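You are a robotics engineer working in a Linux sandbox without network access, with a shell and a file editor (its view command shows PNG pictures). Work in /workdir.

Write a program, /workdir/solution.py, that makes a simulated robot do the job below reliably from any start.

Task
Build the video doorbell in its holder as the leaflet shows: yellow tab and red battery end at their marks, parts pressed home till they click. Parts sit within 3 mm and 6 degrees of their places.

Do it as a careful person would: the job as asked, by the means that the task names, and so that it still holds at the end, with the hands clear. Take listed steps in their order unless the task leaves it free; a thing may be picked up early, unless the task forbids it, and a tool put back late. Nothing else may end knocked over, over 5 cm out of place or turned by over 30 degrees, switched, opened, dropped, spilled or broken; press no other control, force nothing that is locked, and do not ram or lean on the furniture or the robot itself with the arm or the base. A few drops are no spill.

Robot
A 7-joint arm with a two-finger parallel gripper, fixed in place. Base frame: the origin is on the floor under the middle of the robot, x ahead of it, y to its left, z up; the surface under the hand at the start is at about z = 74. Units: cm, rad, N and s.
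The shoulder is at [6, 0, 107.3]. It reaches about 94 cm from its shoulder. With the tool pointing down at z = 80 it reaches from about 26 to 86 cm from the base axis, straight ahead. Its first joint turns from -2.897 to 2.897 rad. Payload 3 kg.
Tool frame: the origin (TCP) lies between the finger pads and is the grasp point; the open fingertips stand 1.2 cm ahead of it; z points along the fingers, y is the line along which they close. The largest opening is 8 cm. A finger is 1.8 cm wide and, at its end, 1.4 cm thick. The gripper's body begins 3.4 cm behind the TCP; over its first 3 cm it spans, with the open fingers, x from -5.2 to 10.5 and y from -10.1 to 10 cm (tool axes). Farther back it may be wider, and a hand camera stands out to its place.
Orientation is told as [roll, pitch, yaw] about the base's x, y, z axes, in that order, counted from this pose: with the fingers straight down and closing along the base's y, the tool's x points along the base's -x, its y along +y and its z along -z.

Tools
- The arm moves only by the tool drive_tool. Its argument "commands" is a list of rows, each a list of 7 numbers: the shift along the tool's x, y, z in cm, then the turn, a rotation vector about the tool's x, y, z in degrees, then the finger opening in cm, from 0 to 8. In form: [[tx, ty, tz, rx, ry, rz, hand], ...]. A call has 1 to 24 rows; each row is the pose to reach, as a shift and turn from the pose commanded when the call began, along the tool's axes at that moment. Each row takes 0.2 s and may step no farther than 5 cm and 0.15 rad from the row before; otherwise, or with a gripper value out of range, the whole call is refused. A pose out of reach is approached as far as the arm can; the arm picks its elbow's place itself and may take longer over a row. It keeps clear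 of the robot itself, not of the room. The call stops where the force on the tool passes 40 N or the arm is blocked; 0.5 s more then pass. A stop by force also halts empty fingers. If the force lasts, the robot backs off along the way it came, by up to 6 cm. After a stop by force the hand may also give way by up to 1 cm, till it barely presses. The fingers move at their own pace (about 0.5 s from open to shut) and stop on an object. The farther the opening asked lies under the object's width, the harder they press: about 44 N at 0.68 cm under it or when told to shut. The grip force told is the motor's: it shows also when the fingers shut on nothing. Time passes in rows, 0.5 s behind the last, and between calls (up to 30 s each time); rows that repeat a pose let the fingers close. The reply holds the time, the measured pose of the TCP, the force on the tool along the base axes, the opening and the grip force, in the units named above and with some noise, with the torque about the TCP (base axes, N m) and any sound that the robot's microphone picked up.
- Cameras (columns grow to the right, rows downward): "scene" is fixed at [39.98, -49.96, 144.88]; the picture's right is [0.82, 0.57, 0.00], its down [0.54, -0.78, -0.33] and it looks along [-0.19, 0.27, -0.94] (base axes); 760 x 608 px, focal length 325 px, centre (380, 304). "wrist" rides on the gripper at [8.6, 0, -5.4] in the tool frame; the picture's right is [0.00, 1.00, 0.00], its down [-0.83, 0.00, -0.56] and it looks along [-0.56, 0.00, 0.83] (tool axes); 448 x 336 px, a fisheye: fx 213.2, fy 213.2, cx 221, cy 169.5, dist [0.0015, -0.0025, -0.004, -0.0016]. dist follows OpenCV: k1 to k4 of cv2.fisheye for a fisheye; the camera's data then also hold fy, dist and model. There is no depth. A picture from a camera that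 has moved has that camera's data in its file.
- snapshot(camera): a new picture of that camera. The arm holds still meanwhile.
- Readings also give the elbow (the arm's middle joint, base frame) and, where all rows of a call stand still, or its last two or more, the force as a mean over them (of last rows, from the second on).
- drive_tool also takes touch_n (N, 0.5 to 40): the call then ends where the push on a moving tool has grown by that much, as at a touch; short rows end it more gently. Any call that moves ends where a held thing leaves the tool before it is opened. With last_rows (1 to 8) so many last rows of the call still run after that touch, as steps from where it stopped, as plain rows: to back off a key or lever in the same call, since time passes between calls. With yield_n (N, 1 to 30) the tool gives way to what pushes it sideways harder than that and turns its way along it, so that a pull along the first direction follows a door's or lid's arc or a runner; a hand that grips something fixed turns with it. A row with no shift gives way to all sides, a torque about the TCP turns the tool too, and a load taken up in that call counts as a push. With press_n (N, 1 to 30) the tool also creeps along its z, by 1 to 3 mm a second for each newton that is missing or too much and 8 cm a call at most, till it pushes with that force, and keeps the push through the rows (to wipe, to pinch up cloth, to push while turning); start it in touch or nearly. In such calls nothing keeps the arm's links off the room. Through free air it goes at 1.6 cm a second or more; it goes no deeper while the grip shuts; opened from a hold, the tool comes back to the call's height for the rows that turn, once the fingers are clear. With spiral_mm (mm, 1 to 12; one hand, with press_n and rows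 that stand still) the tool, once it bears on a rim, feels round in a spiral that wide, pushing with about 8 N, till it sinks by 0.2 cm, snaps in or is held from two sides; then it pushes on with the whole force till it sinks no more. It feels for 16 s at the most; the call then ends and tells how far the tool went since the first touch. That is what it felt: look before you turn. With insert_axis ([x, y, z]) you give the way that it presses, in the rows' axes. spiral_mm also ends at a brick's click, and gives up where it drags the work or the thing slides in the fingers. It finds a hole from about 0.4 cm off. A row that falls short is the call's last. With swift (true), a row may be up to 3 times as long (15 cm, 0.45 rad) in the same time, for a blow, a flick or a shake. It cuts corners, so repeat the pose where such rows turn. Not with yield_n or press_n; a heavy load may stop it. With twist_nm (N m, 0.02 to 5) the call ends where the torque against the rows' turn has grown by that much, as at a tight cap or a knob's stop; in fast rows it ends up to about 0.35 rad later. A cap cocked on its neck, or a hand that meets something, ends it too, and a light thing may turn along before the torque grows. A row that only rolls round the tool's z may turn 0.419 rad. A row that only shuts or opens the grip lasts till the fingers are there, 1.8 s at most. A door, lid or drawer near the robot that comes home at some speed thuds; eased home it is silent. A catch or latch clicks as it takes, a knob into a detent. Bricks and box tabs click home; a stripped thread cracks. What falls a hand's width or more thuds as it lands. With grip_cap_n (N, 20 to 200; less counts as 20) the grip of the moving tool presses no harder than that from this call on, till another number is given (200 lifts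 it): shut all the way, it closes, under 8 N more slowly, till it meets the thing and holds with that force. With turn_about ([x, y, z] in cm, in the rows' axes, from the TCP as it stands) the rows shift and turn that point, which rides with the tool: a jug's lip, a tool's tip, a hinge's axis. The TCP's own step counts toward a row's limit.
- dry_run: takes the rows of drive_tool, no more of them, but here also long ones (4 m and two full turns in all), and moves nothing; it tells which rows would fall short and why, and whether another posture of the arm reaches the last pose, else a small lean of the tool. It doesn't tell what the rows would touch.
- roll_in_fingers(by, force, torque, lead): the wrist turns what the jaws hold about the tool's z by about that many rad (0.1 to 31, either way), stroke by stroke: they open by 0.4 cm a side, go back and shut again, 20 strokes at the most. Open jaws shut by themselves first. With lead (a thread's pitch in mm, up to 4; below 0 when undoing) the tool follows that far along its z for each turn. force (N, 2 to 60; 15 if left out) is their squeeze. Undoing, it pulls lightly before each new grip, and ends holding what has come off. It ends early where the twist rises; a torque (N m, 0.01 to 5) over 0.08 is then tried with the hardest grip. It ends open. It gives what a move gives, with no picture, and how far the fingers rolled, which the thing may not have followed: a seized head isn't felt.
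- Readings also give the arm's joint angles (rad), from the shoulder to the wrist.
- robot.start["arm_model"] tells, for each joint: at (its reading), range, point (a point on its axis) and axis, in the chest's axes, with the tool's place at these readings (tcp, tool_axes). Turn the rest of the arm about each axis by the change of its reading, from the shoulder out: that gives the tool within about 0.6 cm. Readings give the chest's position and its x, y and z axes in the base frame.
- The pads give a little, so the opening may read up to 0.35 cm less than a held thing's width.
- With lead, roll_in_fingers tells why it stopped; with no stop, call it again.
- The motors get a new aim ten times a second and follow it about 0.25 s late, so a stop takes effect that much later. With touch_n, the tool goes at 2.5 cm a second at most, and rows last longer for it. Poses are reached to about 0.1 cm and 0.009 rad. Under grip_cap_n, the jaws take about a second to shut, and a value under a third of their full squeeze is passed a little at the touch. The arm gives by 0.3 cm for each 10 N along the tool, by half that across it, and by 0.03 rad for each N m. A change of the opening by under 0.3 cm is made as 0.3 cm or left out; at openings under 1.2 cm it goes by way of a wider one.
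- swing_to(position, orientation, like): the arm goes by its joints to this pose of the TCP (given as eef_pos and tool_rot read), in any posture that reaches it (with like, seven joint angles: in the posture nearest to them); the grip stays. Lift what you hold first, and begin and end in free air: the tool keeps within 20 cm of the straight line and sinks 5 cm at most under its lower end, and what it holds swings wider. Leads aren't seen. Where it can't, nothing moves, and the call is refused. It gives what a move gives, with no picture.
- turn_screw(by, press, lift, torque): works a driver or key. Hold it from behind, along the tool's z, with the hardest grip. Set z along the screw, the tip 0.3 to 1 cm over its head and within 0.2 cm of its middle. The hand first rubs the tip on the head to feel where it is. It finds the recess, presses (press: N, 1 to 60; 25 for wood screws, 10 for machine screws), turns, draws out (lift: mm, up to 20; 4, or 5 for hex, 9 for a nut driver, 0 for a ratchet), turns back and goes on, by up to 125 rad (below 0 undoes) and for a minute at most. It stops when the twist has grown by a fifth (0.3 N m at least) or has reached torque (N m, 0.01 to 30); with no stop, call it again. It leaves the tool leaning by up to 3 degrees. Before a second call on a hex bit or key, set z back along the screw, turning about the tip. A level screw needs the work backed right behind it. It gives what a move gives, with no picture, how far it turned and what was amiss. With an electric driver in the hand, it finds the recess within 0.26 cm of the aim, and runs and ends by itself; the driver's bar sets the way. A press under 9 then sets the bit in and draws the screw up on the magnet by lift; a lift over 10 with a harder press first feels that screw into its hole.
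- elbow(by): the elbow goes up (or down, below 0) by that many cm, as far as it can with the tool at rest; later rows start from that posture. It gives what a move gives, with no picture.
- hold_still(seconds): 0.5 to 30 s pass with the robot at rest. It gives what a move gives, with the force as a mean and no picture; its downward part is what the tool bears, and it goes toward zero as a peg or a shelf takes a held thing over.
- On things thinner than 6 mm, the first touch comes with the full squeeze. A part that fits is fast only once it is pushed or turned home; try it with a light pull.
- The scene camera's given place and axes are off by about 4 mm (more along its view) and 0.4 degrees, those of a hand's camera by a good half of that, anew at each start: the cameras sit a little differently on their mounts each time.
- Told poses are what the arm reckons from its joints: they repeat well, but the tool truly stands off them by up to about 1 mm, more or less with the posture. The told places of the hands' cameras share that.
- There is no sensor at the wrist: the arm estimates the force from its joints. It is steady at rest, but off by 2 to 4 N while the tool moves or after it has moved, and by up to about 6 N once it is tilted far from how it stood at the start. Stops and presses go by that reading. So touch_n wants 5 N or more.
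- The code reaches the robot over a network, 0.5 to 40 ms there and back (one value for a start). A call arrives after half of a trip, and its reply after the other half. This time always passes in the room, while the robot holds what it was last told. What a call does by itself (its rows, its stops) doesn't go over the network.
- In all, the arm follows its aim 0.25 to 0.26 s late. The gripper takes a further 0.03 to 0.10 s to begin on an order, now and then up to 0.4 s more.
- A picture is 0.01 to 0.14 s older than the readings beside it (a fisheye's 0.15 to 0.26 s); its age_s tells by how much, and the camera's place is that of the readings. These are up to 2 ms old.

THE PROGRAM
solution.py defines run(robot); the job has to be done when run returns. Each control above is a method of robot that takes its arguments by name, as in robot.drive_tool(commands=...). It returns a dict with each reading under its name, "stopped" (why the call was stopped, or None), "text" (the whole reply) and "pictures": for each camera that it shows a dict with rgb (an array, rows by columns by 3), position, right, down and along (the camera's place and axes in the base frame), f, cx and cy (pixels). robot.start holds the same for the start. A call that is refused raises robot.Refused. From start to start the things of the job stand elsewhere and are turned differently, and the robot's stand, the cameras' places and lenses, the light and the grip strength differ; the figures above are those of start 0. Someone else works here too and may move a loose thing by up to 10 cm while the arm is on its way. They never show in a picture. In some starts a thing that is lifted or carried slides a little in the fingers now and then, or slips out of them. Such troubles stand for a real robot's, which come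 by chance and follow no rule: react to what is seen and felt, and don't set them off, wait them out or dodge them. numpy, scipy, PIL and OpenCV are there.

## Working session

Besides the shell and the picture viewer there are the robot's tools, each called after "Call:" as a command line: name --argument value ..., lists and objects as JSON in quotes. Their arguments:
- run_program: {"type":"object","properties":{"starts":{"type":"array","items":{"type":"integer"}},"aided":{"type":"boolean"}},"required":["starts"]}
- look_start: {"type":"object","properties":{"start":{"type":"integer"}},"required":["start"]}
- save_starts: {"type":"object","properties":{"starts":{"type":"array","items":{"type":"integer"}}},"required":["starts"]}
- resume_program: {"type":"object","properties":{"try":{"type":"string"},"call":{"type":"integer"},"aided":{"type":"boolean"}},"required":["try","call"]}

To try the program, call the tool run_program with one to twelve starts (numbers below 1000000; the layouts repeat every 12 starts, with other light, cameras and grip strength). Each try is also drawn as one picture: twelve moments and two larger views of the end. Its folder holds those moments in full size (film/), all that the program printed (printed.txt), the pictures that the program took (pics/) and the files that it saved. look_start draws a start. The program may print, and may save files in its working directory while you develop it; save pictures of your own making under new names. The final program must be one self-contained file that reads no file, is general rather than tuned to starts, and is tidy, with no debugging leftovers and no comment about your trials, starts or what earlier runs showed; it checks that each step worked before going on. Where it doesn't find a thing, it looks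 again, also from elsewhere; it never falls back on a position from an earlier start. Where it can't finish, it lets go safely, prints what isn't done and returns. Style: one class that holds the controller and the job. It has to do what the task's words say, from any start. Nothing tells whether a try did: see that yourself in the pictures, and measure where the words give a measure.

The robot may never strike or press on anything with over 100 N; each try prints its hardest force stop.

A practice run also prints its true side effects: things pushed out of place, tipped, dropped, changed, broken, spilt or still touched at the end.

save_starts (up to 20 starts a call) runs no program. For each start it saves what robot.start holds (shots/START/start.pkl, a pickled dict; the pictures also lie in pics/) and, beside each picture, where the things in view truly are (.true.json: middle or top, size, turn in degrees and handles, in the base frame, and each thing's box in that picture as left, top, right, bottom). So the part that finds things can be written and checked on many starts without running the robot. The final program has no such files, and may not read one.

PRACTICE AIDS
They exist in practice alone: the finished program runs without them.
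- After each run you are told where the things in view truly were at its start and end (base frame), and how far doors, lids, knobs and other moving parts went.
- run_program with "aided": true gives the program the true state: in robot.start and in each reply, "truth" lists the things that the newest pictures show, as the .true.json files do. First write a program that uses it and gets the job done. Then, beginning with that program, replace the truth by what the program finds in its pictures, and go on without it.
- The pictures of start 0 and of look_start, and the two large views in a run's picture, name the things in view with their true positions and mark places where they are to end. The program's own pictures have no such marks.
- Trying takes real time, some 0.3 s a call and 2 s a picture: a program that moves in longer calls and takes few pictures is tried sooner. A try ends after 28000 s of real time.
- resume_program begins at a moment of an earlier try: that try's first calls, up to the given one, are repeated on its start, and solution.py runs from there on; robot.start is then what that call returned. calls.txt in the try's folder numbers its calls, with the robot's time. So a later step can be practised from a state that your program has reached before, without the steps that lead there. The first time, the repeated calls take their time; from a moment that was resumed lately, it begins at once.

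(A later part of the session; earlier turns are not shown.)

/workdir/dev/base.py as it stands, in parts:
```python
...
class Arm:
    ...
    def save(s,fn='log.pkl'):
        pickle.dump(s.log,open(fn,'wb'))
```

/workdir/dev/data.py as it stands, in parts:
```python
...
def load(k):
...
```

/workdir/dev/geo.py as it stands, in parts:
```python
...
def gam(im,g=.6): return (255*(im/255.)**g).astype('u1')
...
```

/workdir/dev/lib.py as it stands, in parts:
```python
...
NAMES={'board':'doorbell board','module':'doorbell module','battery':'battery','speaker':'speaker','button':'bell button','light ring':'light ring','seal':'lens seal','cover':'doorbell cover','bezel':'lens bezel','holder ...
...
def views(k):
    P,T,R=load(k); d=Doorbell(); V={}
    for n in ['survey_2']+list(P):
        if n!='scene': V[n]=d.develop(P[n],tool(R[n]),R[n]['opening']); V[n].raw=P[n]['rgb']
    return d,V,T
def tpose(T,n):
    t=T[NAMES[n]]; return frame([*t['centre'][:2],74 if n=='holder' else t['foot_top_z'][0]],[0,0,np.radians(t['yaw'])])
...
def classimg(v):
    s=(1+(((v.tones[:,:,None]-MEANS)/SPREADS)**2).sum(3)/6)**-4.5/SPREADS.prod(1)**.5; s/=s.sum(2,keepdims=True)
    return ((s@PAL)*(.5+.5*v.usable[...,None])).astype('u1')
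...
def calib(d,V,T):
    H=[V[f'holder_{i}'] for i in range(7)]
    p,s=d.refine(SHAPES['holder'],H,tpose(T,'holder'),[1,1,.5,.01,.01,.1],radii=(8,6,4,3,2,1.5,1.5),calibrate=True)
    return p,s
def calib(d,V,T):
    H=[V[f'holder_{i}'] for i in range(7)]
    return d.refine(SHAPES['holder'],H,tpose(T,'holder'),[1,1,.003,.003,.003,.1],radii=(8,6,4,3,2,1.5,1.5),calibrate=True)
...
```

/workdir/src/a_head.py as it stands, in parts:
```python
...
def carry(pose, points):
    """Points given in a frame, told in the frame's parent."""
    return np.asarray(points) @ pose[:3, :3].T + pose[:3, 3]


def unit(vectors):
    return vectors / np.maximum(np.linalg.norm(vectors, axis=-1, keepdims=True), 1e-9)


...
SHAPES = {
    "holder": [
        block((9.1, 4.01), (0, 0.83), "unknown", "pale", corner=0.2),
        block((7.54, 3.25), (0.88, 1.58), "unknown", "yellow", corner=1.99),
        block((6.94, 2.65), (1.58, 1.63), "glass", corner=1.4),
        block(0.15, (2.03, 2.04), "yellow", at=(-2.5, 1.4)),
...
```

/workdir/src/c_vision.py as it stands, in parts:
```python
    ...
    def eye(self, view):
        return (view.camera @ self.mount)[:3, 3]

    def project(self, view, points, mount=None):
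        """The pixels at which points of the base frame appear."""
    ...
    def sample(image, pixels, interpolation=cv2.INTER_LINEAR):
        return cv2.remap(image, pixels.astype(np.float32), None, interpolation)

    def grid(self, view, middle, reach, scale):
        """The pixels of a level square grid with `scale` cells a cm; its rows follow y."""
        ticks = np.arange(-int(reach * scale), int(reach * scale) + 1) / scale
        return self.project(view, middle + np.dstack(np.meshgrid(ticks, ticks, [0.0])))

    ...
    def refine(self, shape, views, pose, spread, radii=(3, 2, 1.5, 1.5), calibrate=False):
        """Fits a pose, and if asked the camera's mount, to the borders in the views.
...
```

```bash
cd /workdir; cat dev/lib.py dev/data.py dev/geo.py dev/t2.py dev/t3.py dev/t4.py; cat dev/c1.py
```

```text
import sys,glob,time
from geo import save,grid,gam
from data import *
src=''.join(open(f).read() for f in ['/workdir/src/a_head.py','/workdir/src/c_vision.py'])
exec(compile(src,'src','exec'))
NAMES={'board':'doorbell board','module':'doorbell module','battery':'battery','speaker':'speaker','button':'bell button','light ring':'light ring','seal':'lens seal','cover':'doorbell cover','bezel':'lens bezel','holder':'doorbell shell'}
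def tool(r):
    M=frame(r['eef_pos']); M[:3,:3]=Rotation.from_euler('xyz',r['tool_rot']).as_matrix(); return M@TOOL_DOWN
def views(k):
    P,T,R=load(k); d=Doorbell(); V={}
    for n in ['survey_2']+list(P):
        if n!='scene': V[n]=d.develop(P[n],tool(R[n]),R[n]['opening']); V[n].raw=P[n]['rgb']
    return d,V,T
def tpose(T,n):
    t=T[NAMES[n]]; return frame([*t['centre'][:2],74 if n=='holder' else t['foot_top_z'][0]],[0,0,np.radians(t['yaw'])])
PAL=np.array([[150,140,100],[110,100,70],[255,150,150],[200,110,110],[255,0,255],[0,0,0],[255,255,255],[0,160,0],[0,0,255],[0,220,220],[220,0,0],[230,170,0],[255,255,0]],'f4')
def classimg(v):
    s=(1+(((v.tones[:,:,None]-MEANS)/SPREADS)**2).sum(3)/6)**-4.5/SPREADS.prod(1)**.5; s/=s.sum(2,keepdims=True)
    return ((s@PAL)*(.5+.5*v.usable[...,None])).astype('u1')
def show(d,shape,pose,v,half=None,n=220):
    core,reach=d.span(shape); half=half or reach*.8; c=carry(pose,core); o=d.eye(v); D=np.linalg.norm(c-o); z=(c-o)/D
    r=unit(v.camera[:3,0]-z*(z@v.camera[:3,0])); dn=np.cross(z,r)
    a,b=np.meshgrid(np.linspace(-half,half,n),np.linspace(-half,half,n))
    im=gam(d.sample(v.raw,d.project(v,c+a[...,None]*r+b[...,None]*dn),cv2.INTER_CUBIC),.65).copy()
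    pts,found,nor,w=d.trace(shape,pose,v,1.5)
    if len(pts):
      miss=((d.project(v,carry(pose,pts))-found)*nor).sum(1)
      q=carry(pose,pts)-o; q*=D/(q@z)[:,None]
      for a,b,m,ww in zip(q@r,q@dn,miss,w): cv2.circle(im,(int((half+a)/2/half*(n-1)*16),int((half+b)/2/half*(n-1)*16)),10,(0,255,0) if ww>0 and abs(m)<.7 else (255,0,255),-1,cv2.LINE_AA,4)
    return im
def calib(d,V,T):
    H=[V[f'holder_{i}'] for i in range(7)]
    p,s=d.refine(SHAPES['holder'],H,tpose(T,'holder'),[1,1,.5,.01,.01,.1],radii=(8,6,4,3,2,1.5,1.5),calibrate=True)
    return p,s
def calib(d,V,T):
    H=[V[f'holder_{i}'] for i in range(7)]
    return d.refine(SHAPES['holder'],H,tpose(T,'holder'),[1,1,.003,.003,.003,.1],radii=(8,6,4,3,2,1.5,1.5),calibrate=True)
def dims(name,cases,spread,calibrate=False,damp=.25,radius=2.5,fixed=(),quiet=False,gain=1.3):
    """cases: (d,views,pose). Linear regression of the block dimensions."""
    shape=SHAPES[name]+[b.hole for b in SHAPES[name] if b.hole]; nb=len(shape); K=7; H=np.eye(nb*K)/damp**2; g=np.zeros(nb*K); cnt=np.zeros(nb); allm=[]
    for i,j in fixed: H[i*K+j,i*K+j]=1e9
    allp=np.vstack([b.rims.reshape(-1,3) for b in shape]); who=np.concatenate([[(i,k,j) for k in (0,1) for j in range(len(b.normals))] for i,b in enumerate(shape)])
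    for d,vs,pose in cases:
        Js=[];Ds=[];ms=[];ws=[]
        for v in vs:
            pts,found,nor,w=d.trace(SHAPES[name],pose,v,radius)
            if not len(pts): continue
            f=lambda P,M=pose,mo=None:((d.project(v,carry(M,P),mo)-found)*nor).sum(1)
            m=f(pts); G=np.stack([(f(pts+1e-4*e)-m)/1e-4 for e in np.eye(3)],1)
            J=[(f(pts,pose@frame(1e-4*e[:3],1e-4*e[3:]))-m)/1e-4 for e in np.eye(6)]
            if calibrate: J+=[(f(pts,pose,d.mount@frame(1e-4*e[:3],1e-4*e[3:]))-m)/1e-4 for e in np.eye(6)]
            D=np.zeros((len(pts),nb*K)); dist=np.linalg.norm((pts[:,None]-allp)*[30,30,1],axis=2)
            for r,(i,k,j) in enumerate(who[dist.argmin(1)]):
                b=shape[i]; n=b.normals[j]; s=np.sign(np.round(pts[r,:2]-b.at,6)); o=i*K; cnt[i]+=w[r]>0
                if b.half[0]==b.half[1]==b.corner: D[r,o]=G[r]@n
                else:
                    D[r,o]=G[r,0]*s[0]*(abs(n[0])>1e-6); D[r,o+1]=G[r,1]*s[1]*(abs(n[1])>1e-6)
                    if min(abs(n[:2]))>1e-6: D[r,o+2]=G[r,:2]@(n[:2]-s)
                if dist[r].min()<1e-6: D[r,o+3+k]=G[r,2]
                if np.any(b.at): D[r,o+5:o+7]=G[r,:2]
            Js.append(np.array(J).T);Ds.append(D);ms.append(m);ws.append(w/(1+(m/.8)**2)); allm.append(m[w>0])
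        J,D,m,w=map(np.concatenate,(Js,Ds,ms,ws)); sp=np.r_[spread,[.3]*3+[.01]*3] if calibrate else np.array(spread)
        A=np.linalg.inv(J.T*w@J+np.diag(sp**-2.)); B=D.T*w@J
        H+=D.T*w@D-B@A@B.T; g+=D.T@(w*m)-B@A@(J.T@(w*m))
    x=-np.linalg.solve(H,g).reshape(nb,K); sd=np.sqrt(np.diag(np.linalg.inv(H))).reshape(nb,K)
    if not quiet: print(name,'median miss',np.round(np.median(np.abs(np.concatenate(allm))),2))
    for i,(b,dx,s,c) in enumerate(zip(list(shape),x,sd,cnt)):
        cur=np.r_[b.half,b.corner,b.heights,b.at]; new=cur+np.clip(dx*gain,-.1,.1)*(s<.08)
        if np.ptp(b.heights)<.06: new[3]=new[4]-np.ptp(b.heights)
        circ=b.half[0]==b.half[1]==b.corner
        shape[i]=block(new[0] if circ else tuple(new[:2]),tuple(new[3:5]),LABELS[b.side],LABELS[b.top],at=tuple(new[5:]),corner=max(.02,min(new[2],*new[:2])) if b.corner>.06 else .05)
        shape[i].hole=b.hole; b.__dict__.update(shape[i].__dict__)
        if not quiet: print('  ',i,LABELS[b.side],int(c),' '.join(f'{n}={a:.2f}{e:+.2f}' for n,a,e,q in zip(['hx','hy','r','z0','z1','x','y'],cur,dx,s) if q<.08))
import glob,pickle,numpy as np
def load(k):
    L=pickle.load(open(glob.glob(f'/workdir/runs/01[34]_start{k}/log.pkl')[0],'rb')); T={}; trays=[]
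    for l in L:
        for t in l['truth'] or []:
            if t['name']=='kit tray':
                if not any(np.hypot(*(np.array(t['centre'])-u['centre'])[:2])<3 for u in trays): trays.append(t)
            else: T[t['name']]=t
    T['trays']=trays
    return {l['name']:l['pic'] for l in L},T,{l['name']:l['read'] for l in L}
import numpy as np, cv2, pickle, json
def ray(p,u,v):
    x=(np.asarray(u,float)-p['cx'])/p['f']; y=(np.asarray(v,float)-p['cy'])/p.get('fy',p['f'])
    if p.get('model')=='fisheye':
        rd=np.hypot(x,y); th=rd.copy(); k=p['dist']
        for _ in range(6): th=rd/(1+k[0]*th**2+k[1]*th**4+k[2]*th**6+k[3]*th**8)
        s=np.sin(th)/np.maximum(rd,1e-9); c=np.stack([x*s,y*s,np.cos(th)],-1)
    else:
        c=np.stack([x,y,np.ones_like(x)],-1); c/=np.linalg.norm(c,axis=-1,keepdims=True)
    return c@np.array([p['right'],p['down'],p['along']])
def proj(p,P):
    c=(np.asarray(P,float)-np.array(p['position']))@np.array([p['right'],p['down'],p['along']]).T
    if p.get('model')=='fisheye':
        r=np.hypot(c[...,0],c[...,1]); th=np.arctan2(r,c[...,2]); k=p['dist']
        s=th*(1+k[0]*th**2+k[1]*th**4+k[2]*th**6+k[3]*th**8)/np.maximum(r,1e-9)
    else: s=1/c[...,2]
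    return np.stack([p['cx']+p['f']*c[...,0]*s,p['cy']+p.get('fy',p['f'])*c[...,1]*s],-1)
def onz(p,u,v,z):
    d=ray(p,u,v); o=np.array(p['position']); return o+d*((z-o[2])/d[...,2])[...,None]
def tri(obs):
    A=np.zeros((3,3));b=np.zeros(3)
    for p,u,v in obs:
        d=ray(p,u,v); M=np.eye(3)-np.outer(d,d); A+=M;b+=M@np.array(p['position'])
    return np.linalg.solve(A,b)
def ortho(p,c,z,half,ppc,yaw=0,interp=cv2.INTER_CUBIC):
    hx,hy=half if np.ndim(half) else (half,half)
    a=np.arange(-hx*ppc,hx*ppc+1)/ppc; b=np.arange(-hy*ppc,hy*ppc+1)/ppc
    X,Y=np.meshgrid(a,-b); co,si=np.cos(yaw),np.sin(yaw)
    P=np.stack([c[0]+co*X-si*Y,c[1]+si*X+co*Y,np.full_like(X,z)],-1)
    uv=proj(p,P).astype(np.float32)
    return cv2.remap(p['rgb'],uv[...,0],uv[...,1],interp)
def save(fn,im): cv2.imwrite(fn,np.ascontiguousarray(im[...,::-1]))
def grid(ims,n):
    ims=list(ims); h=max(i.shape[0] for i in ims); w=max(i.shape[1] for i in ims)
    ims=[np.pad(i,((0,h-i.shape[0]),(0,w-i.shape[1]),(0,0))) for i in ims]
    while len(ims)%n: ims.append(np.zeros_like(ims[0]))
    return np.vstack([np.hstack(ims[i:i+n]) for i in range(0,len(ims),n)])
def crop(p,c,half,n=300,g=.6):
    o=np.array(p['position']); d=np.array(c)-o; d/=np.linalg.norm(d)
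    r=np.array(p['right'])-d*(d@p['right']); r/=np.linalg.norm(r); dn=np.cross(d,r)
    hx,hy=half if np.ndim(half) else (half,half)
    a,b=np.meshgrid(np.linspace(-hx,hx,n),np.linspace(-hy,hy,int(n*hy/hx)))
    uv=proj(p,np.array(c)+a[...,None]*r+b[...,None]*dn).astype('f4')
    im=cv2.remap(p['rgb'],uv[...,0],uv[...,1],cv2.INTER_CUBIC)
    return (255*(im/255.)**g).astype('u1')[::-1,::-1]
def gam(im,g=.6): return (255*(im/255.)**g).astype('u1')
def ticks(im,half,ppc,st=1):
    im=im.copy(); hx,hy=half
    for x in np.arange(-int(hx),int(hx)+.1,st):
        u=int(round((x+hx)*ppc)); cv2.line(im,(u,0),(u,8 if x else 20),(255,255,0),1); cv2.line(im,(u,im.shape[0]-8),(u,im.shape[0]),(255,255,0),1)
    for y in np.arange(-int(hy),int(hy)+.1,st):
        v=int(round((hy-y)*ppc)); cv2.line(im,(0,v),(8 if y else 20,v),(255,255,0),1)
    return im
from lib import *
PARTS=list(NAMES)[:-1]
for k in map(int,sys.argv[1:]):
    d,V,T=views(k); hp,_=calib(d,V,T); t=time.time()
    S=[V[f'survey_{i}'] for i in range(10)]; M=d.mosaic(S,hp[:3,3],55); print(k,'mosaic',round(time.time()-t,1))
    for n in PARTS:
        t=time.time(); sp=d.spots(n,M); c=np.array(T[NAMES[n]]['centre']); dist=np.hypot(*(sp-c)[:,:2].T); R=[]
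        for p in sp[:10]:
            m=d.recognise(n,d.best_views(S,p,2),p); q=carry(m.pose,d.span(SHAPES[n])[0]); e=np.hypot(*(q-c)[:2])
            who=min(PARTS+['holder'],key=lambda o:np.hypot(*(q-T[NAMES[o]]['centre'])[:2])); 
            R.append((m.agreement,'*' if e<1 else who[:3] if np.hypot(*(q-T[NAMES[who]]['centre'])[:2])<(3 if who not in('cover','board','holder') else 8) else '?'))
        R.sort(reverse=True)
        print(f'  {n:10s} n={len(sp)} rank={dist.argmin()} d={dist.min():.1f}',' '.join(f'{w}{a:.2f}' for a,w in R[:4]),f'{time.time()-t:.1f}s')
from lib import *
PARTS=list(NAMES)[:-1]; out={}
for k in range(12,24):
    d,V,T=views(k); hp,_=calib(d,V,T); out[k]={'mount':d.mount,'holder':hp}; line=[]
    for n in PARTS:
        t=T[NAMES[n]]; vs=[V[f'{NAMES[n]}_{i}'] for i in (0,1)]; sh=SHAPES[n]; core=d.span(sh)[0]
        m=d.recognise(n,vs,np.array(t['centre']),tilting=True)
        p,s=d.refine(sh,vs,m.pose,[.5,.5,.5,.15,.15,.15],radii=(4,3,2,1.5,1.5)); out[k][n]=p
        c=carry(p,core); tilt=np.degrees(np.arccos(p[2,2])); yaw=np.degrees(wrap(np.arctan2(p[1,0],p[0,0])-np.radians(t['yaw']))) if LOOKS[n][1] else 0
        if n=='speaker': yaw=(yaw+90)%180-90
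        out[k][n+'_e']=[m.agreement,s,np.hypot(*(c-t['centre'])[:2]),c[2]-t['centre'][2] if t['tilt'] else p[2,3]-t['foot_top_z'][0],tilt-t['tilt'],yaw]
pickle.dump(out,open('fits.pkl','wb'))
for n in PARTS:
    E=np.array([out[k][n+'_e'] for k in out]); print(n)
    for nm,r,f in zip(['agr','sup','xy','z','tilt','yaw'],E.T,[2,2,2,2,0,0]):
        if r.any(): print('  %-4s'%nm,' '.join(f'{x:5.{f}f}' for x in r))
from lib import *
F=pickle.load(open('fits.pkl','rb')); ims={}; big=[]
names=sys.argv[1].split(',')
for k in map(int,sys.argv[2:]):
    d,V,T=views(k); calib(d,V,T)
    for n in names:
        vs=[V[f'{NAMES[n]}_{i}'] for i in (0,1)]; t=T[NAMES[n]]
        p=tpose(T,n) if not t['tilt'] else F[k][n]
        if not t['tilt']: p[:2,3]=F[k][n][:2,3] if F[k][n+'_e'][2]<.3 and F[k][n+'_e'][4]<5 else p[:2,3]
        p,s=d.refine(SHAPES[n],vs,p,[.5,.5,.003,.002,.002,.03],radii=(4,3,2,1.5,1.5))
        ims.setdefault(n,[]).extend(show(d,SHAPES[n],p,v,7 if n in('board','cover') else 2.3,600 if n in('board','cover') else 220) for v in vs[:1 if n in('board','cover') else 2])
save('../v/a.png',grid(sum(ims.values(),[]),len(ims[n])))
import numpy as np, pickle, time
from scipy.spatial.transform import Rotation
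DOWN=np.diag([-1.,1,-1]); SH=np.array([6.,0])
def wrap(a): return (a+np.pi)%(2*np.pi)-np.pi
def turn(v): return Rotation.from_rotvec(v).as_matrix()
def az(p): return np.arctan2(p[1],p[0]-6)
def join(yaw,lean=(0,0,0)): return turn(lean)@turn([0,0,yaw])@DOWN
def split(p,R):
    z=R[:,2]; ax=np.cross([0,0,-1.],z); s=np.linalg.norm(ax)
    lean=ax/max(s,1e-9)*np.arctan2(s,-z[2]); M=turn(-lean)@R@DOWN
    mid=az(p)+.785
    return mid+wrap(np.arctan2(M[1,0],M[0,0])-mid),lean
class Arm:
    def __init__(s,robot):
        s.r=robot; s.last=robot.start; s.hand=8; s.log=[]; s.p,s.R=s.meas(); s.errs=[]
    def meas(s): return np.array(s.last['eef_pos'],float),Rotation.from_euler('xyz',s.last['tool_rot']).as_matrix()@DOWN
    def go(s,p,R,step=4.6,hold=2,**kw):
        p=np.array(p,float); p0,Ra=s.p,s.R
        y0,l0=split(p0,Ra); y1,l1=split(p,R)
        n=int(max(1,np.ceil(np.linalg.norm(p-p0)/step),np.ceil((abs(y1-y0)+np.linalg.norm(l1-l0))/.145)))
        way=[(p0+(p-p0)*t,join(y0+(y1-y0)*t,l0+(l1-l0)*t)) for t in np.arange(1,n+1)/n]; way+=way[-1:]*hold
        for i in range(0,len(way),24):
            s.last=s.r.drive_tool(commands=[[*map(float,s.R.T@(q-s.p)),*map(float,Rotation.from_matrix(s.R.T@Q).as_rotvec(degrees=True)),s.hand] for q,Q in way[i:i+24]],**kw)
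            if s.last['stopped'] or any(k.startswith('out of') for k in s.last):
                print('STOP',s.last['stopped'],np.round(p)); s.p,s.R=s.meas(); return
            s.p,s.R=way[i:i+24][-1]
        q,Q=s.meas(); s.errs.append(np.r_[q-s.p,Rotation.from_matrix(Q@s.R.T).as_rotvec()])
    def snap(s,name,cam='wrist'):
        r=s.r.snapshot(camera=cam)
        s.log.append(dict(name=name,pic=r['pictures'][cam],truth=r.get('truth'),read={k:v for k,v in s.last.items() if k not in('pictures','wrist','scene','truth')}))
def polar(r,a,z): return np.array([6+r*np.cos(a),r*np.sin(a),z])
def lean(p):
    a=az(p); return np.interp(np.hypot(p[0]-6,p[1]),[77,82,84.5,86],np.radians([0,15,25,35]))*np.array([np.sin(a),-np.cos(a),0])
def run(robot):
    t0=time.time(); a=Arm(robot); T={}
    def know():
        for t in a.log[-1]['truth'] or []: T[t['name']]=t
    a0=az(a.p)
    for k,d in enumerate((-.6,0,.6)):
        a.go(polar(48,a0+d,104),join(a0+d)); a.snap(f'high_{k}'); know()
    a.snap('scene','scene'); know()
    S=np.array(T['doorbell shell']['centre']); S[2]=74; ah=az(S)
    for k,(r,d) in enumerate([(44,d) for d in (.84,.42,0,-.42,-.84)]+[(66,d) for d in (-.66,-.33,0,.33,.66)]):
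        a.go(polar(r,ah+d,96),join(ah+d)); a.snap(f'survey_{k}'); know()
    sy=np.radians(T['doorbell shell']['yaw']); b=ah+wrap(2*(sy+np.pi/2-ah))/2
    for k,(y,h,o) in enumerate(((-np.pi/2,8,0),(-np.pi/2,15,-3),(0,15,-2),(0,6.5,0),(np.pi/2,8,0),(np.pi/2,15,-3),(np.pi,9,0))):
        R=join(b+y); a.go(S+[0,0,h]+o*R[:,0]*-1*-1,R); a.snap(f'holder_{k}')
    a.go(S+[0,0,12],join(ah))
    names=[n for n in T if n not in('kit tray','leaflet','doorbell shell')]
    for n in sorted(names,key=lambda n:az(T[n]['centre'])):
        for k,side in enumerate((-6,6)):
            c=np.array(T[n]['centre']); y=az(c); p=np.r_[c[:2]+2*np.array([np.cos(y),np.sin(y)])+side*np.array([-np.sin(y),np.cos(y)]),84.5]
            r=np.hypot(p[0]-6,p[1])
            if r>82: p=polar(82,az(p),84.5)
            a.go(p,join(y,lean(p))); a.snap(f'{n}_{k}'); know()
    pickle.dump(a.log,open('log.pkl','wb'))
    E=np.array(a.errs); print(len(names),'t',round(time.time()-t0),time.strftime('%H:%M:%S'),'err',np.round(E.mean(0),3),np.round(E.std(0),3))
```

```bash
cd /workdir; ls runs | tr '\n' ' '; ls runs/014_start13 runs/014_start13/pics | head -70 | tr '\n' ' '; ls v | tr '\n' ' '; cat start0/pics/000_wrist.json; cat dev/e3.py dev/base.py
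```

```text
002_start1 003_start1 004_start1 005_start1 006_start1 007_start1 008_start1 009_start1 010_start1 011_start1 012_start1 013_start12 013_start15 013_start16 014_start13 014_start14 014_start17 014_start18 014_start19 014_start20 014_start21 014_start22 014_start23 runs/014_start13: calls.txt film film.png log.pkl pics printed.txt solution.py  runs/014_start13/pics: 000_scene.json 000_scene.png 000_wrist.json 000_wrist.png 002_wrist.json 002_wrist.png 004_wrist.json 004_wrist.png 007_wrist.json 007_wrist.png 008_scene.json 008_scene.png 010_wrist.json 010_wrist.png 012_wrist.json 012_wrist.png 015_wrist.json 015_wrist.png 017_wrist.json 017_wrist.png 019_wrist.json 019_wrist.png 022_wrist.json 022_wrist.png 024_wrist.json 024_wrist.png 026_wrist.json 026_wrist.png 029_wrist.json 029_wrist.png 031_wrist.json 031_wrist.png 034_wrist.json 034_wrist.png 036_wrist.json 036_wrist.png 038_wrist.json 038_wrist.png 041_wrist.json 041_wrist.png 043_wrist.json 043_wrist.png 045_wrist.json 045_wrist.png 048_wrist.json 048_wrist.png 052_wrist.json 052_wrist.png 054_wrist.json 054_wrist.png 057_wrist.json 057_wrist.png 059_wrist.json 059_wrist.png 061_wrist.json 061_wrist.png 063_wrist.json 063_wrist.png 066_wrist.json 066_wrist.png a.png b.png sc0.png sc1.png sc2.png wr.png {"position": [-5.6, -45.61, 110.36], "right": [0.0007, 1.0, 0.002], "down": [0.8265, -0.0017, 0.563], "along": [0.563, 0.0013, -0.8265], "f": 213.2, "cx": 221.0, "cy": 169.5, "fy": 213.2, "dist": [0.0015, -0.0025, -0.004, -0.0016], "model": "fisheye", "age_s": 0.17}def run(robot):
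    a=Arm(robot)
    T={t['name']:t for t in robot.start['truth']}
    S=np.array([60.8,-2.0,74]); sy=-np.pi/2
    ex=np.array([np.cos(sy),np.sin(sy),0]); ey=np.array([-ex[1],ex[0],0]); E=np.array([ex,ey,[0,0,1]])
    def tt(n):
        for t in a.last.get('truth',[]):
            if t['name']==n: return t
    def tr(n):
        t=tt(n)
        if t:
            d=np.array(t['centre'])-S
            return f"| {d@ex:.1f} {d@ey:.1f} z{t['foot_top_z'][0]-74:.1f} y{t['yaw']:.0f} t{t['tilt']} {t['size']}"
    def say(tag,n):
        l=a.last; d=a.p-S
        print(f" {tag} {d@ex:.2f} {d@ey:.2f} {d[2]:.2f} F{l['force'][2]:.0f} o{l['opening']} g{l['grasp_force']:.1f}",'STOP' if l['stopped'] else '',tr(n))
    def fine(q,yaw):
        a.go(q,yaw); out=[]
        for k in range(3):
            e=q-a.p; out.append(np.round(e*100).astype(int)); 
            if np.linalg.norm(e[:2])<.03: break
            a.go(q,yaw,hold=1)
        print('  fine',*out,np.round(split(a.p,a.R)[1],3),round(wrap(split(a.p,a.R)[0]-yaw),3))
    jobs=[('doorbell board',(0,0),np.pi/2,.25,-.6,5.2,1.5,2.2),('doorbell module',(-4.2,0),0,1.35,0,3.5,1.7,2.2),('lens seal',(-4.2,0),None,.9,0,4.4,2.1,3.8),
      ('speaker',(1.95,-.3),np.pi/2,.8,.2,3.6,1.7,2.3)]
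    for n,seat,gd,tip,gx,op,zs,zr in jobs:
        print(n)
        t=T[n]; c=np.array(t['centre']); py=np.radians(t['yaw']); foot=t['foot_top_z'][0]
        if gd is None: yaw=0; y2=np.pi/2
        else:
            yaw=py+gd-np.pi/2; y2=sy+gd-np.pi/2
            if abs(wrap(yaw))>np.pi/2+.2: yaw+=np.pi; y2+=np.pi
        p=np.r_[c[:2]+gx*np.array([np.cos(py),np.sin(py)]),foot+tip+1.2]
        a.go([p[0],p[1],84],yaw,hand=op); a.snap(name=n+'_pre')
        fine(p,yaw)
        if 'seal' in n:
            for o in (3.3,2.9,2.6,2.3,2.0,1.7):
                a.nudge(hand=o,hold=4); say('grip',n)
            a.nudge(hand=3.6,hold=4); say('open',n)
            a.nudge(hand=2.7,hold=6); say('grip',n)
        else: a.nudge(hand=0,grip_cap_n=45,hold=7); say('grip',n)
        a.nudge([0,0,8]); a.snap(name=n+'_held'); say('held',n)
        q=S+ex*(seat[0]+gx)+ey*seat[1]+[0,0,zs+tip+1.2]
        a.go([q[0],q[1],85],y2); a.go(q+[0,0,2.9],y2); a.snap(name=n+'_over'); say('over',n)
        if n=='speaker':
            for d in ((.25,0),(0,.3),(-.2,-.2)):
                fine(q+[0,0,zr-zs+.2]+ex*d[0]+ey*d[1],y2); a.nudge([0,0,-.6],step=.15,touch_n=5,hold=0); say('touch',n)
                t0=a.last['time']; a.nudge(hold=3,press_n=10,spiral_mm=4); say('spiral',n); print(a.last['time']-t0,{k:v for k,v in a.last.items() if k not in robot.start and 'joints' not in k})
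                a.nudge([0,0,1.5])
        fine(q+[0,0,zr-zs+.2],y2)
        a.nudge([0,0,zs-zr-.7],step=.2,touch_n=6,hold=0); say('touch',n)
        if n!='doorbell board' and 'seal' not in n:
            t0=a.last['time']; a.nudge(hold=12,press_n=26); say('press',n); print(a.last['time']-t0,{k:v for k,v in a.last.items() if k not in robot.start and 'joints' not in k})
            a.nudge([0,0,a.last['force'][2]/25])
        a.snap(name=n+'_in')
        a.nudge(hand=a.last['opening']+1.2,hold=3); say('open',n)
        a.nudge([0,0,6]); say('up',n)
        a.go(S+[4,0,8],0,hand=8); a.snap(name=n+'_after')
    a.save()
import numpy as np, cv2, pickle, json, time
from scipy.spatial.transform import Rotation as Rot
R0=np.diag([-1.,1,-1])
def Rtool(rpy): return Rot.from_euler('xyz',rpy).as_matrix()@R0
def wrap(a): return (a+np.pi)%(2*np.pi)-np.pi
def split(p,R):
    z=R[:,2]; ax=np.cross([0,0,-1.],z); s=np.linalg.norm(ax)
    lean=ax/max(s,1e-9)*np.arctan2(s,-z[2]); M=Rot.from_rotvec(-lean).as_matrix()@R@R0
    mid=np.arctan2(p[1],p[0]-6)+.785
    return mid+wrap(np.arctan2(M[1,0],M[0,0])-mid),lean
def join(yaw,lean=(0,0,0)): return Rot.from_rotvec(lean).as_matrix()@Rtool([0,0,yaw])
class Arm:
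    def __init__(s,robot):
        s.r=robot; s.last=robot.start; s.hand=s.last['opening']; s.log=[]
    @property
    def p(s): return np.array(s.last['eef_pos'],float)
    @property
    def R(s): return Rtool(s.last['tool_rot'])
    def call(s,rows,**kw):
        s.last=s.r.drive_tool(commands=[[float(x) for x in r]+[float(min(8,s.hand))] for r in rows],**kw)
        if any(k.startswith('out of') for k in s.last): print('SHORT',[v for k,v in s.last.items() if k.startswith('out of')]); s.last['stopped']='short'
        if s.last.get('heard'): print('   HEARD',s.last['heard'])
        return s.last
    def go(s,p=None,yaw=None,lean=(0,0,0),R=None,hand=None,step=4.,hold=2,**kw):
        p0,Ra=s.p,s.R; p=p0 if p is None else np.array(p,float)
        if R is None: R=Ra if yaw is None else join(yaw,lean)
        if hand is not None: s.hand=hand
        y0,l0=split(p0,Ra); y1,l1=split(p,R)
        n=int(max(1,np.ceil(np.linalg.norm(p-p0)/step),np.ceil((abs(y1-y0)+np.linalg.norm(l1-l0))/.135)))
        way=[(p0+(p-p0)*t,join(y0+(y1-y0)*t,l0+(l1-l0)*t)) for t in np.arange(1,n+1)/n]; way+=way[-1:]*hold
        for i in range(0,len(way),22):
            s.call([np.r_[Ra.T@(q-p0),Rot.from_matrix(Ra.T@Q).as_rotvec(degrees=True)] for q,Q in way[i:i+22]],**kw)
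            if s.last['stopped']: break
            p0,Ra=way[i:i+22][-1]
        return s.last
    def nudge(s,d=(0,0,0),step=2.,hold=2,hand=None,**kw):
        if hand is not None: s.hand=hand
        d=s.R.T@np.array(d,float); n=int(max(1,np.ceil(np.linalg.norm(d)/step)))
        return s.call([np.r_[d*min(k/n,1),0,0,0] for k in range(1,n+1+hold)],**kw)
    def snap(s,cam='wrist',name=None):
        r=s.r.snapshot(camera=cam); pic=r['pictures'][cam]
        s.log.append(dict(name=name,cam=cam,pic=pic,truth=r.get('truth'),read={k:v for k,v in s.last.items() if k not in('pictures','wrist','scene')}))
        return pic
    def save(s,fn='log.pkl'):
        pickle.dump(s.log,open(fn,'wb'))
```

View /workdir/start0/pics/000_scene.png

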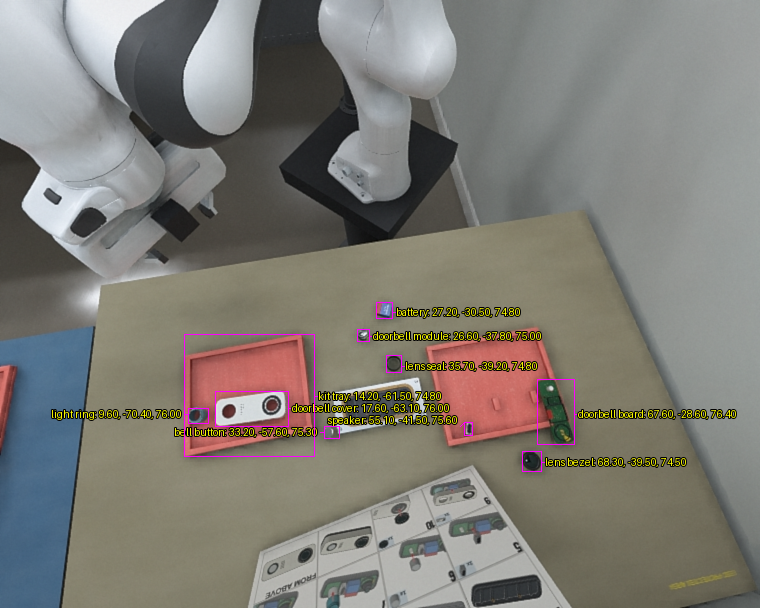

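```bash
cd /workdir/dev; cat > q1.py <<'E'
from lib import *
d,V,T=views(13)
print(T['leaflet'], T['trays'], T['doorbell shell'], T['light ring'])
ims=[gam(V[n].raw,.8) for n in ['survey_1','survey_2','survey_7','holder_0','holder_2','holder_3','light ring_0','lens seal_0','doorbell module_0']]
save('../v/a.png',grid(ims,3))
E
python q1.py
```

```text
{'name': 'leaflet', 'centre': [85.8, 9.7, 87.3], 'size': [42.0, 19.3, 26.5], 'yaw': -88.0, 'tilt': 0, 'foot_top_z': [74.0, 100.5]} [{'name': 'kit tray', 'centre': [60.8, -26.5, 74.8], 'size': [25.0, 20.0, 1.7], 'yaw': -90.0, 'tilt': 0, 'foot_top_z': [74.0, 75.7]}, {'name': 'kit tray', 'centre': [62.0, 22.3, 74.8], 'size': [25.0, 20.0, 1.7], 'yaw': -89.0, 'tilt': 0, 'foot_top_z': [74.0, 75.7]}] {'name': 'doorbell shell', 'centre': [60.8, -2.0, 75.4], 'size': [13.6, 5.0, 1.3], 'yaw': -90.0, 'tilt': 0, 'foot_top_z': [74.8, 76.1]} {'name': 'light ring', 'centre': [75.7, -21.5, 75.2], 'size': [2.9, 2.9, 2.4], 'yaw': -11.0, 'tilt': 0, 'foot_top_z': [74.0, 76.4]}
```

View /workdir/v/a.png

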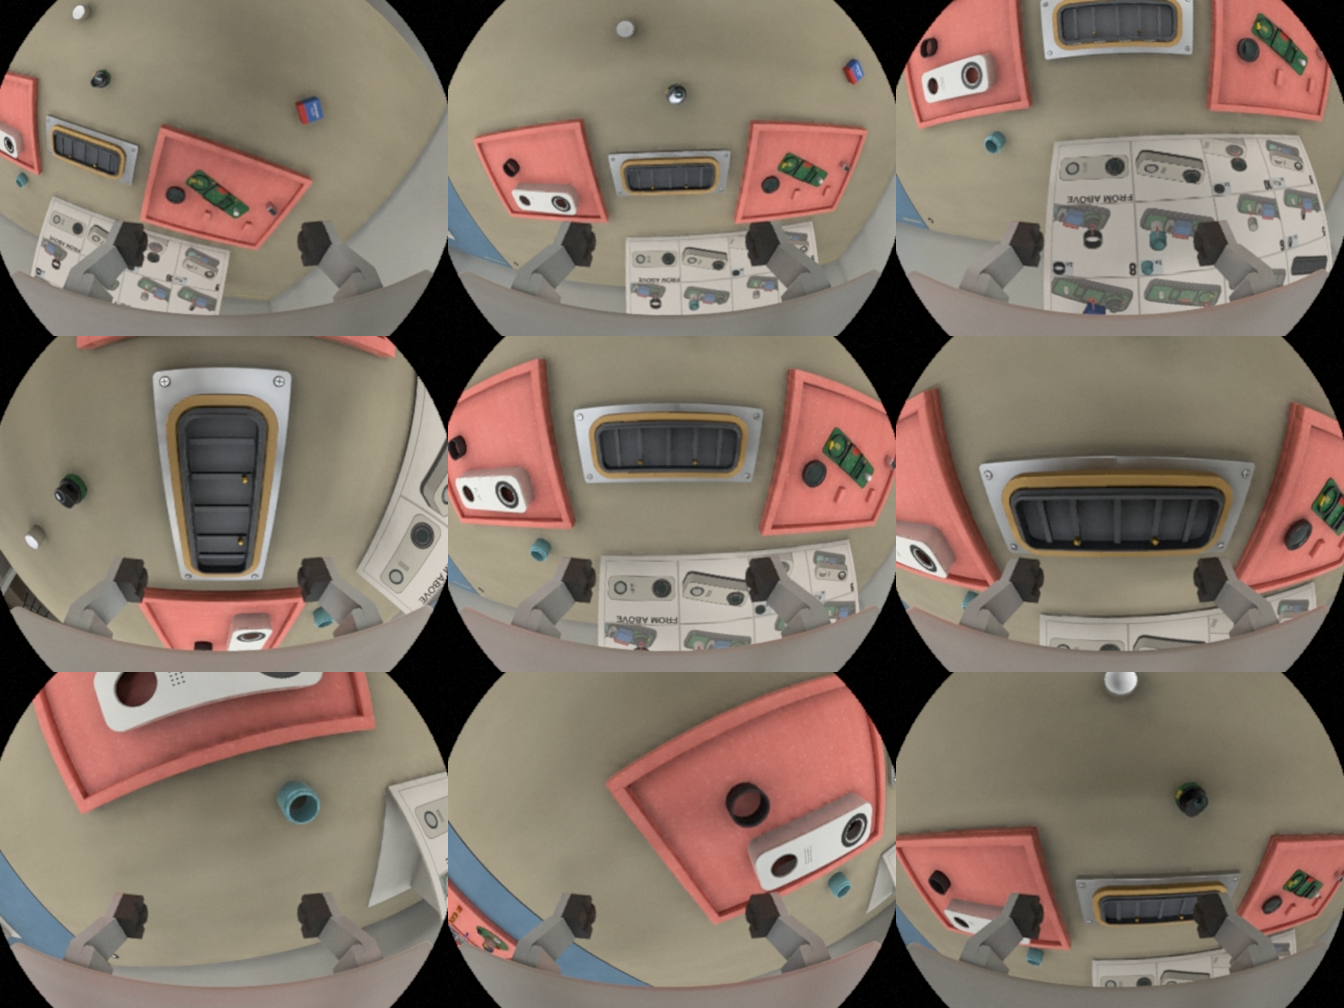

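```bash
cd /workdir/dev; cat > q2.py <<'E'
from lib import *
def rect(d,v,c,half,img,n=110):
    o=d.eye(v); z=unit(c-o); r=unit(v.camera[:3,0]-z*(z@v.camera[:3,0])); dn=np.cross(z,r)
    a,b=np.meshgrid(np.linspace(-half,half,n),np.linspace(-half,half,n))
    return d.sample(img,d.project(v,c+a[...,None]*r+b[...,None]*dn),cv2.INTER_CUBIC)
rows={}
for k in range(12,24):
    d,V,T=views(k); calib(d,V,T)
    for n,h in (('light ring',2.3),('lens seal',2.3),('doorbell module',2),('leaflet',22)):
        v=V[n+'_0'] if n!='leaflet' else V['survey_7']; c=np.array(T[n]['centre'])-([0,0,10] if n=='leaflet' else 0)*np.ones(3)
        rows.setdefault(n,[]).append(gam(rect(d,v,c,h,v.raw),.7)); rows.setdefault(n+'c',[]).append(rect(d,v,c,h,classimg(v)))
save('../v/a.png',grid(sum(rows.values(),[]),12))
E
python q2.py
```

```text
(no output)
```

View /workdir/v/a.png

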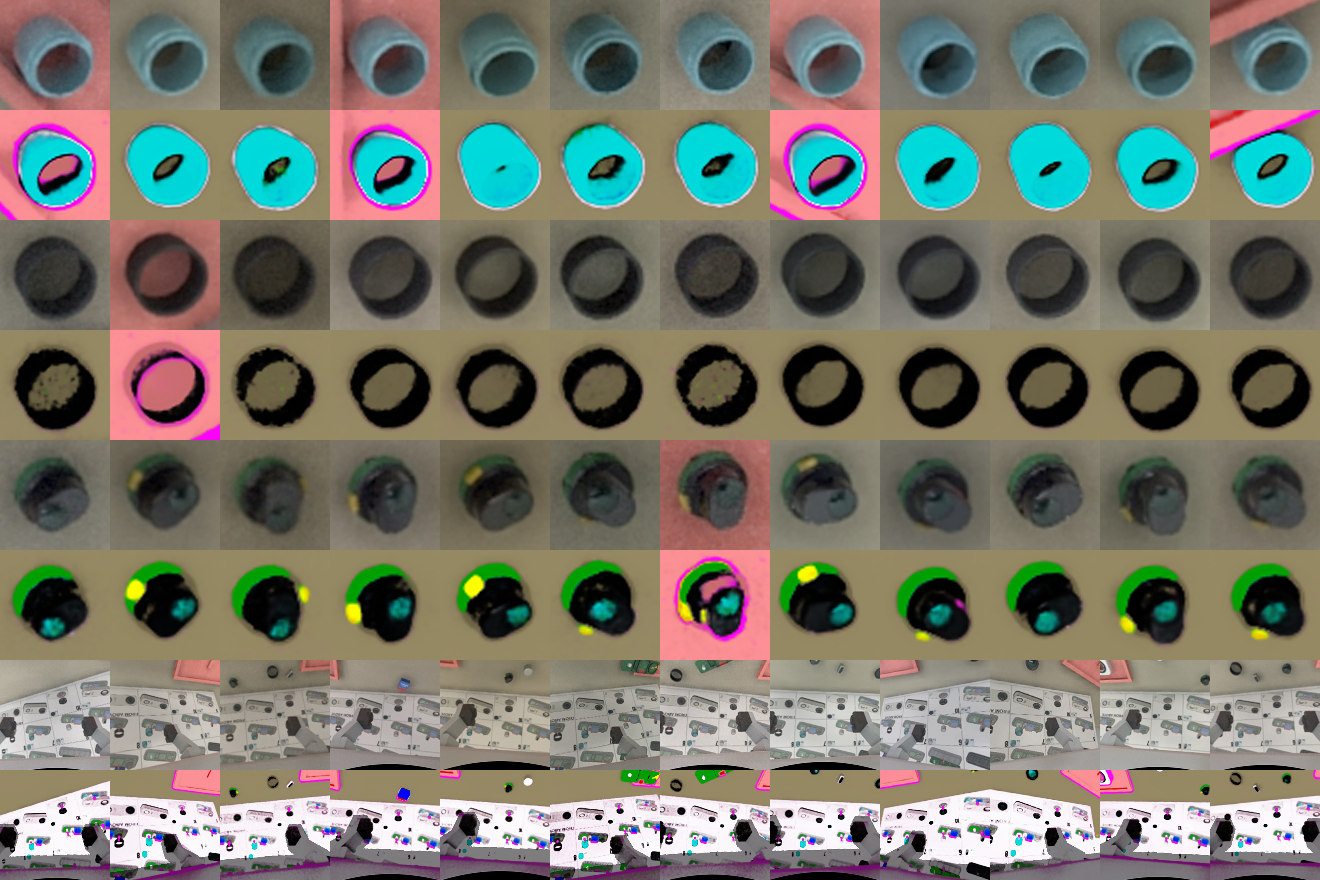

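```bash
cd /workdir/dev; cat > q3.py <<'E'
from lib import *
F=pickle.load(open('fits.pkl','rb')); acc={}
for k in range(12,24):
    d,V,T=views(k); calib(d,V,T); n='module'
    p=tpose(T,n); p[:3,3]=F[k][n][:3,3]
    vs=[V[f'{NAMES[n]}_{i}'] for i in (0,1)]
    p,s=d.refine(SHAPES[n],vs,p,[.5,.5,.1,.002,.002,.002],radii=(4,3,2,1.5,1.5))
    a,b=np.meshgrid(np.linspace(-2,2,320),np.linspace(2,-2,320))
    for z in (.8,1.0,1.5,1.97):
        for v in vs: acc.setdefault(z,[]).append(d.sample(v.raw,d.project(v,carry(p,np.dstack([a,b,0*a+z]))),cv2.INTER_CUBIC).astype('f4'))
    if k==13:
        v=V['lens seal_0']; c=np.array(T['lens seal']['centre']); px=d.project(v,c).astype(int); t=v.tones[px[1]-30:px[1]+30,px[0]-30:px[0]+30].reshape(-1,3)
        for lo,hi in((-3,-1.6),(-1.6,-1.3),(-1.3,-1),(-1,-.7)):
            m=(t[:,0]>lo)&(t[:,0]<hi); print(m.sum(),t[m].mean(0).round(2),t[m].std(0).round(2))
ims=[]
for z in acc:
    im=gam(np.clip(np.mean(acc[z],0)*1.6,0,255),.8).copy()
    for t in np.arange(0,320,40): im[t,::8]=255; im[::8,t]=255
    ims.append(im)
L={l['name']:l for l in pickle.load(open('../runs/009_start1/log.pkl','rb'))}
for s in ('pre','grip','held','over'):
    l=L.get('doorbell module_'+s); im=l['pic']['rgb']; c=(221,200) if s=='pre' else (221,245)
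    ims.append(gam(cv2.resize(im[c[1]-50:c[1]+50,c[0]-50:c[0]+50],(320,320),interpolation=cv2.INTER_CUBIC),.55))
save('../v/a.png',grid(ims,4)); print(list(L))
E
python q3.py
```

```text
296 [-1.8   0.2   0.18] [0.12 0.15 0.03]
284 [-1.44  0.23  0.18] [0.08 0.15 0.03]
244 [-1.14  0.26  0.17] [0.09 0.16 0.03]
589 [-0.84  0.43  0.14] [0.08 0.11 0.02]
['doorbell board_pre', 'doorbell board_grip', 'doorbell board_held', 'doorbell board_over', 'doorbell board_in', 'doorbell board_after', 'doorbell module_pre', 'doorbell module_grip', 'doorbell module_held', 'doorbell module_over', 'doorbell module_in', 'doorbell module_after', 'battery_pre', 'battery_grip', 'battery_held', 'battery_over', 'battery_in', 'battery_after', 'speaker_pre', 'speaker_grip', 'speaker_held', 'speaker_over', 'speaker_in', 'speaker_after', 'bell button_pre', 'bell button_grip', 'bell button_held', 'bell button_over', 'bell button_in', 'bell button_after', 'light ring_pre', 'light ring_grip', 'light ring_held', 'light ring_over', 'light ring_in', 'light ring_after', 'lens seal_pre', 'lens seal_grip', 'lens seal_held', 'lens seal_over', 'lens seal_in', 'lens seal_after', 'doorbell cover_pre', 'doorbell cover_grip', 'doorbell cover_held', 'doorbell cover_over', 'doorbell cover_in', 'doorbell cover_after', 'lens bezel_pre', 'lens bezel_grip', 'lens bezel_held', 'lens bezel_over', 'lens bezel_in', 'lens bezel_after']
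```

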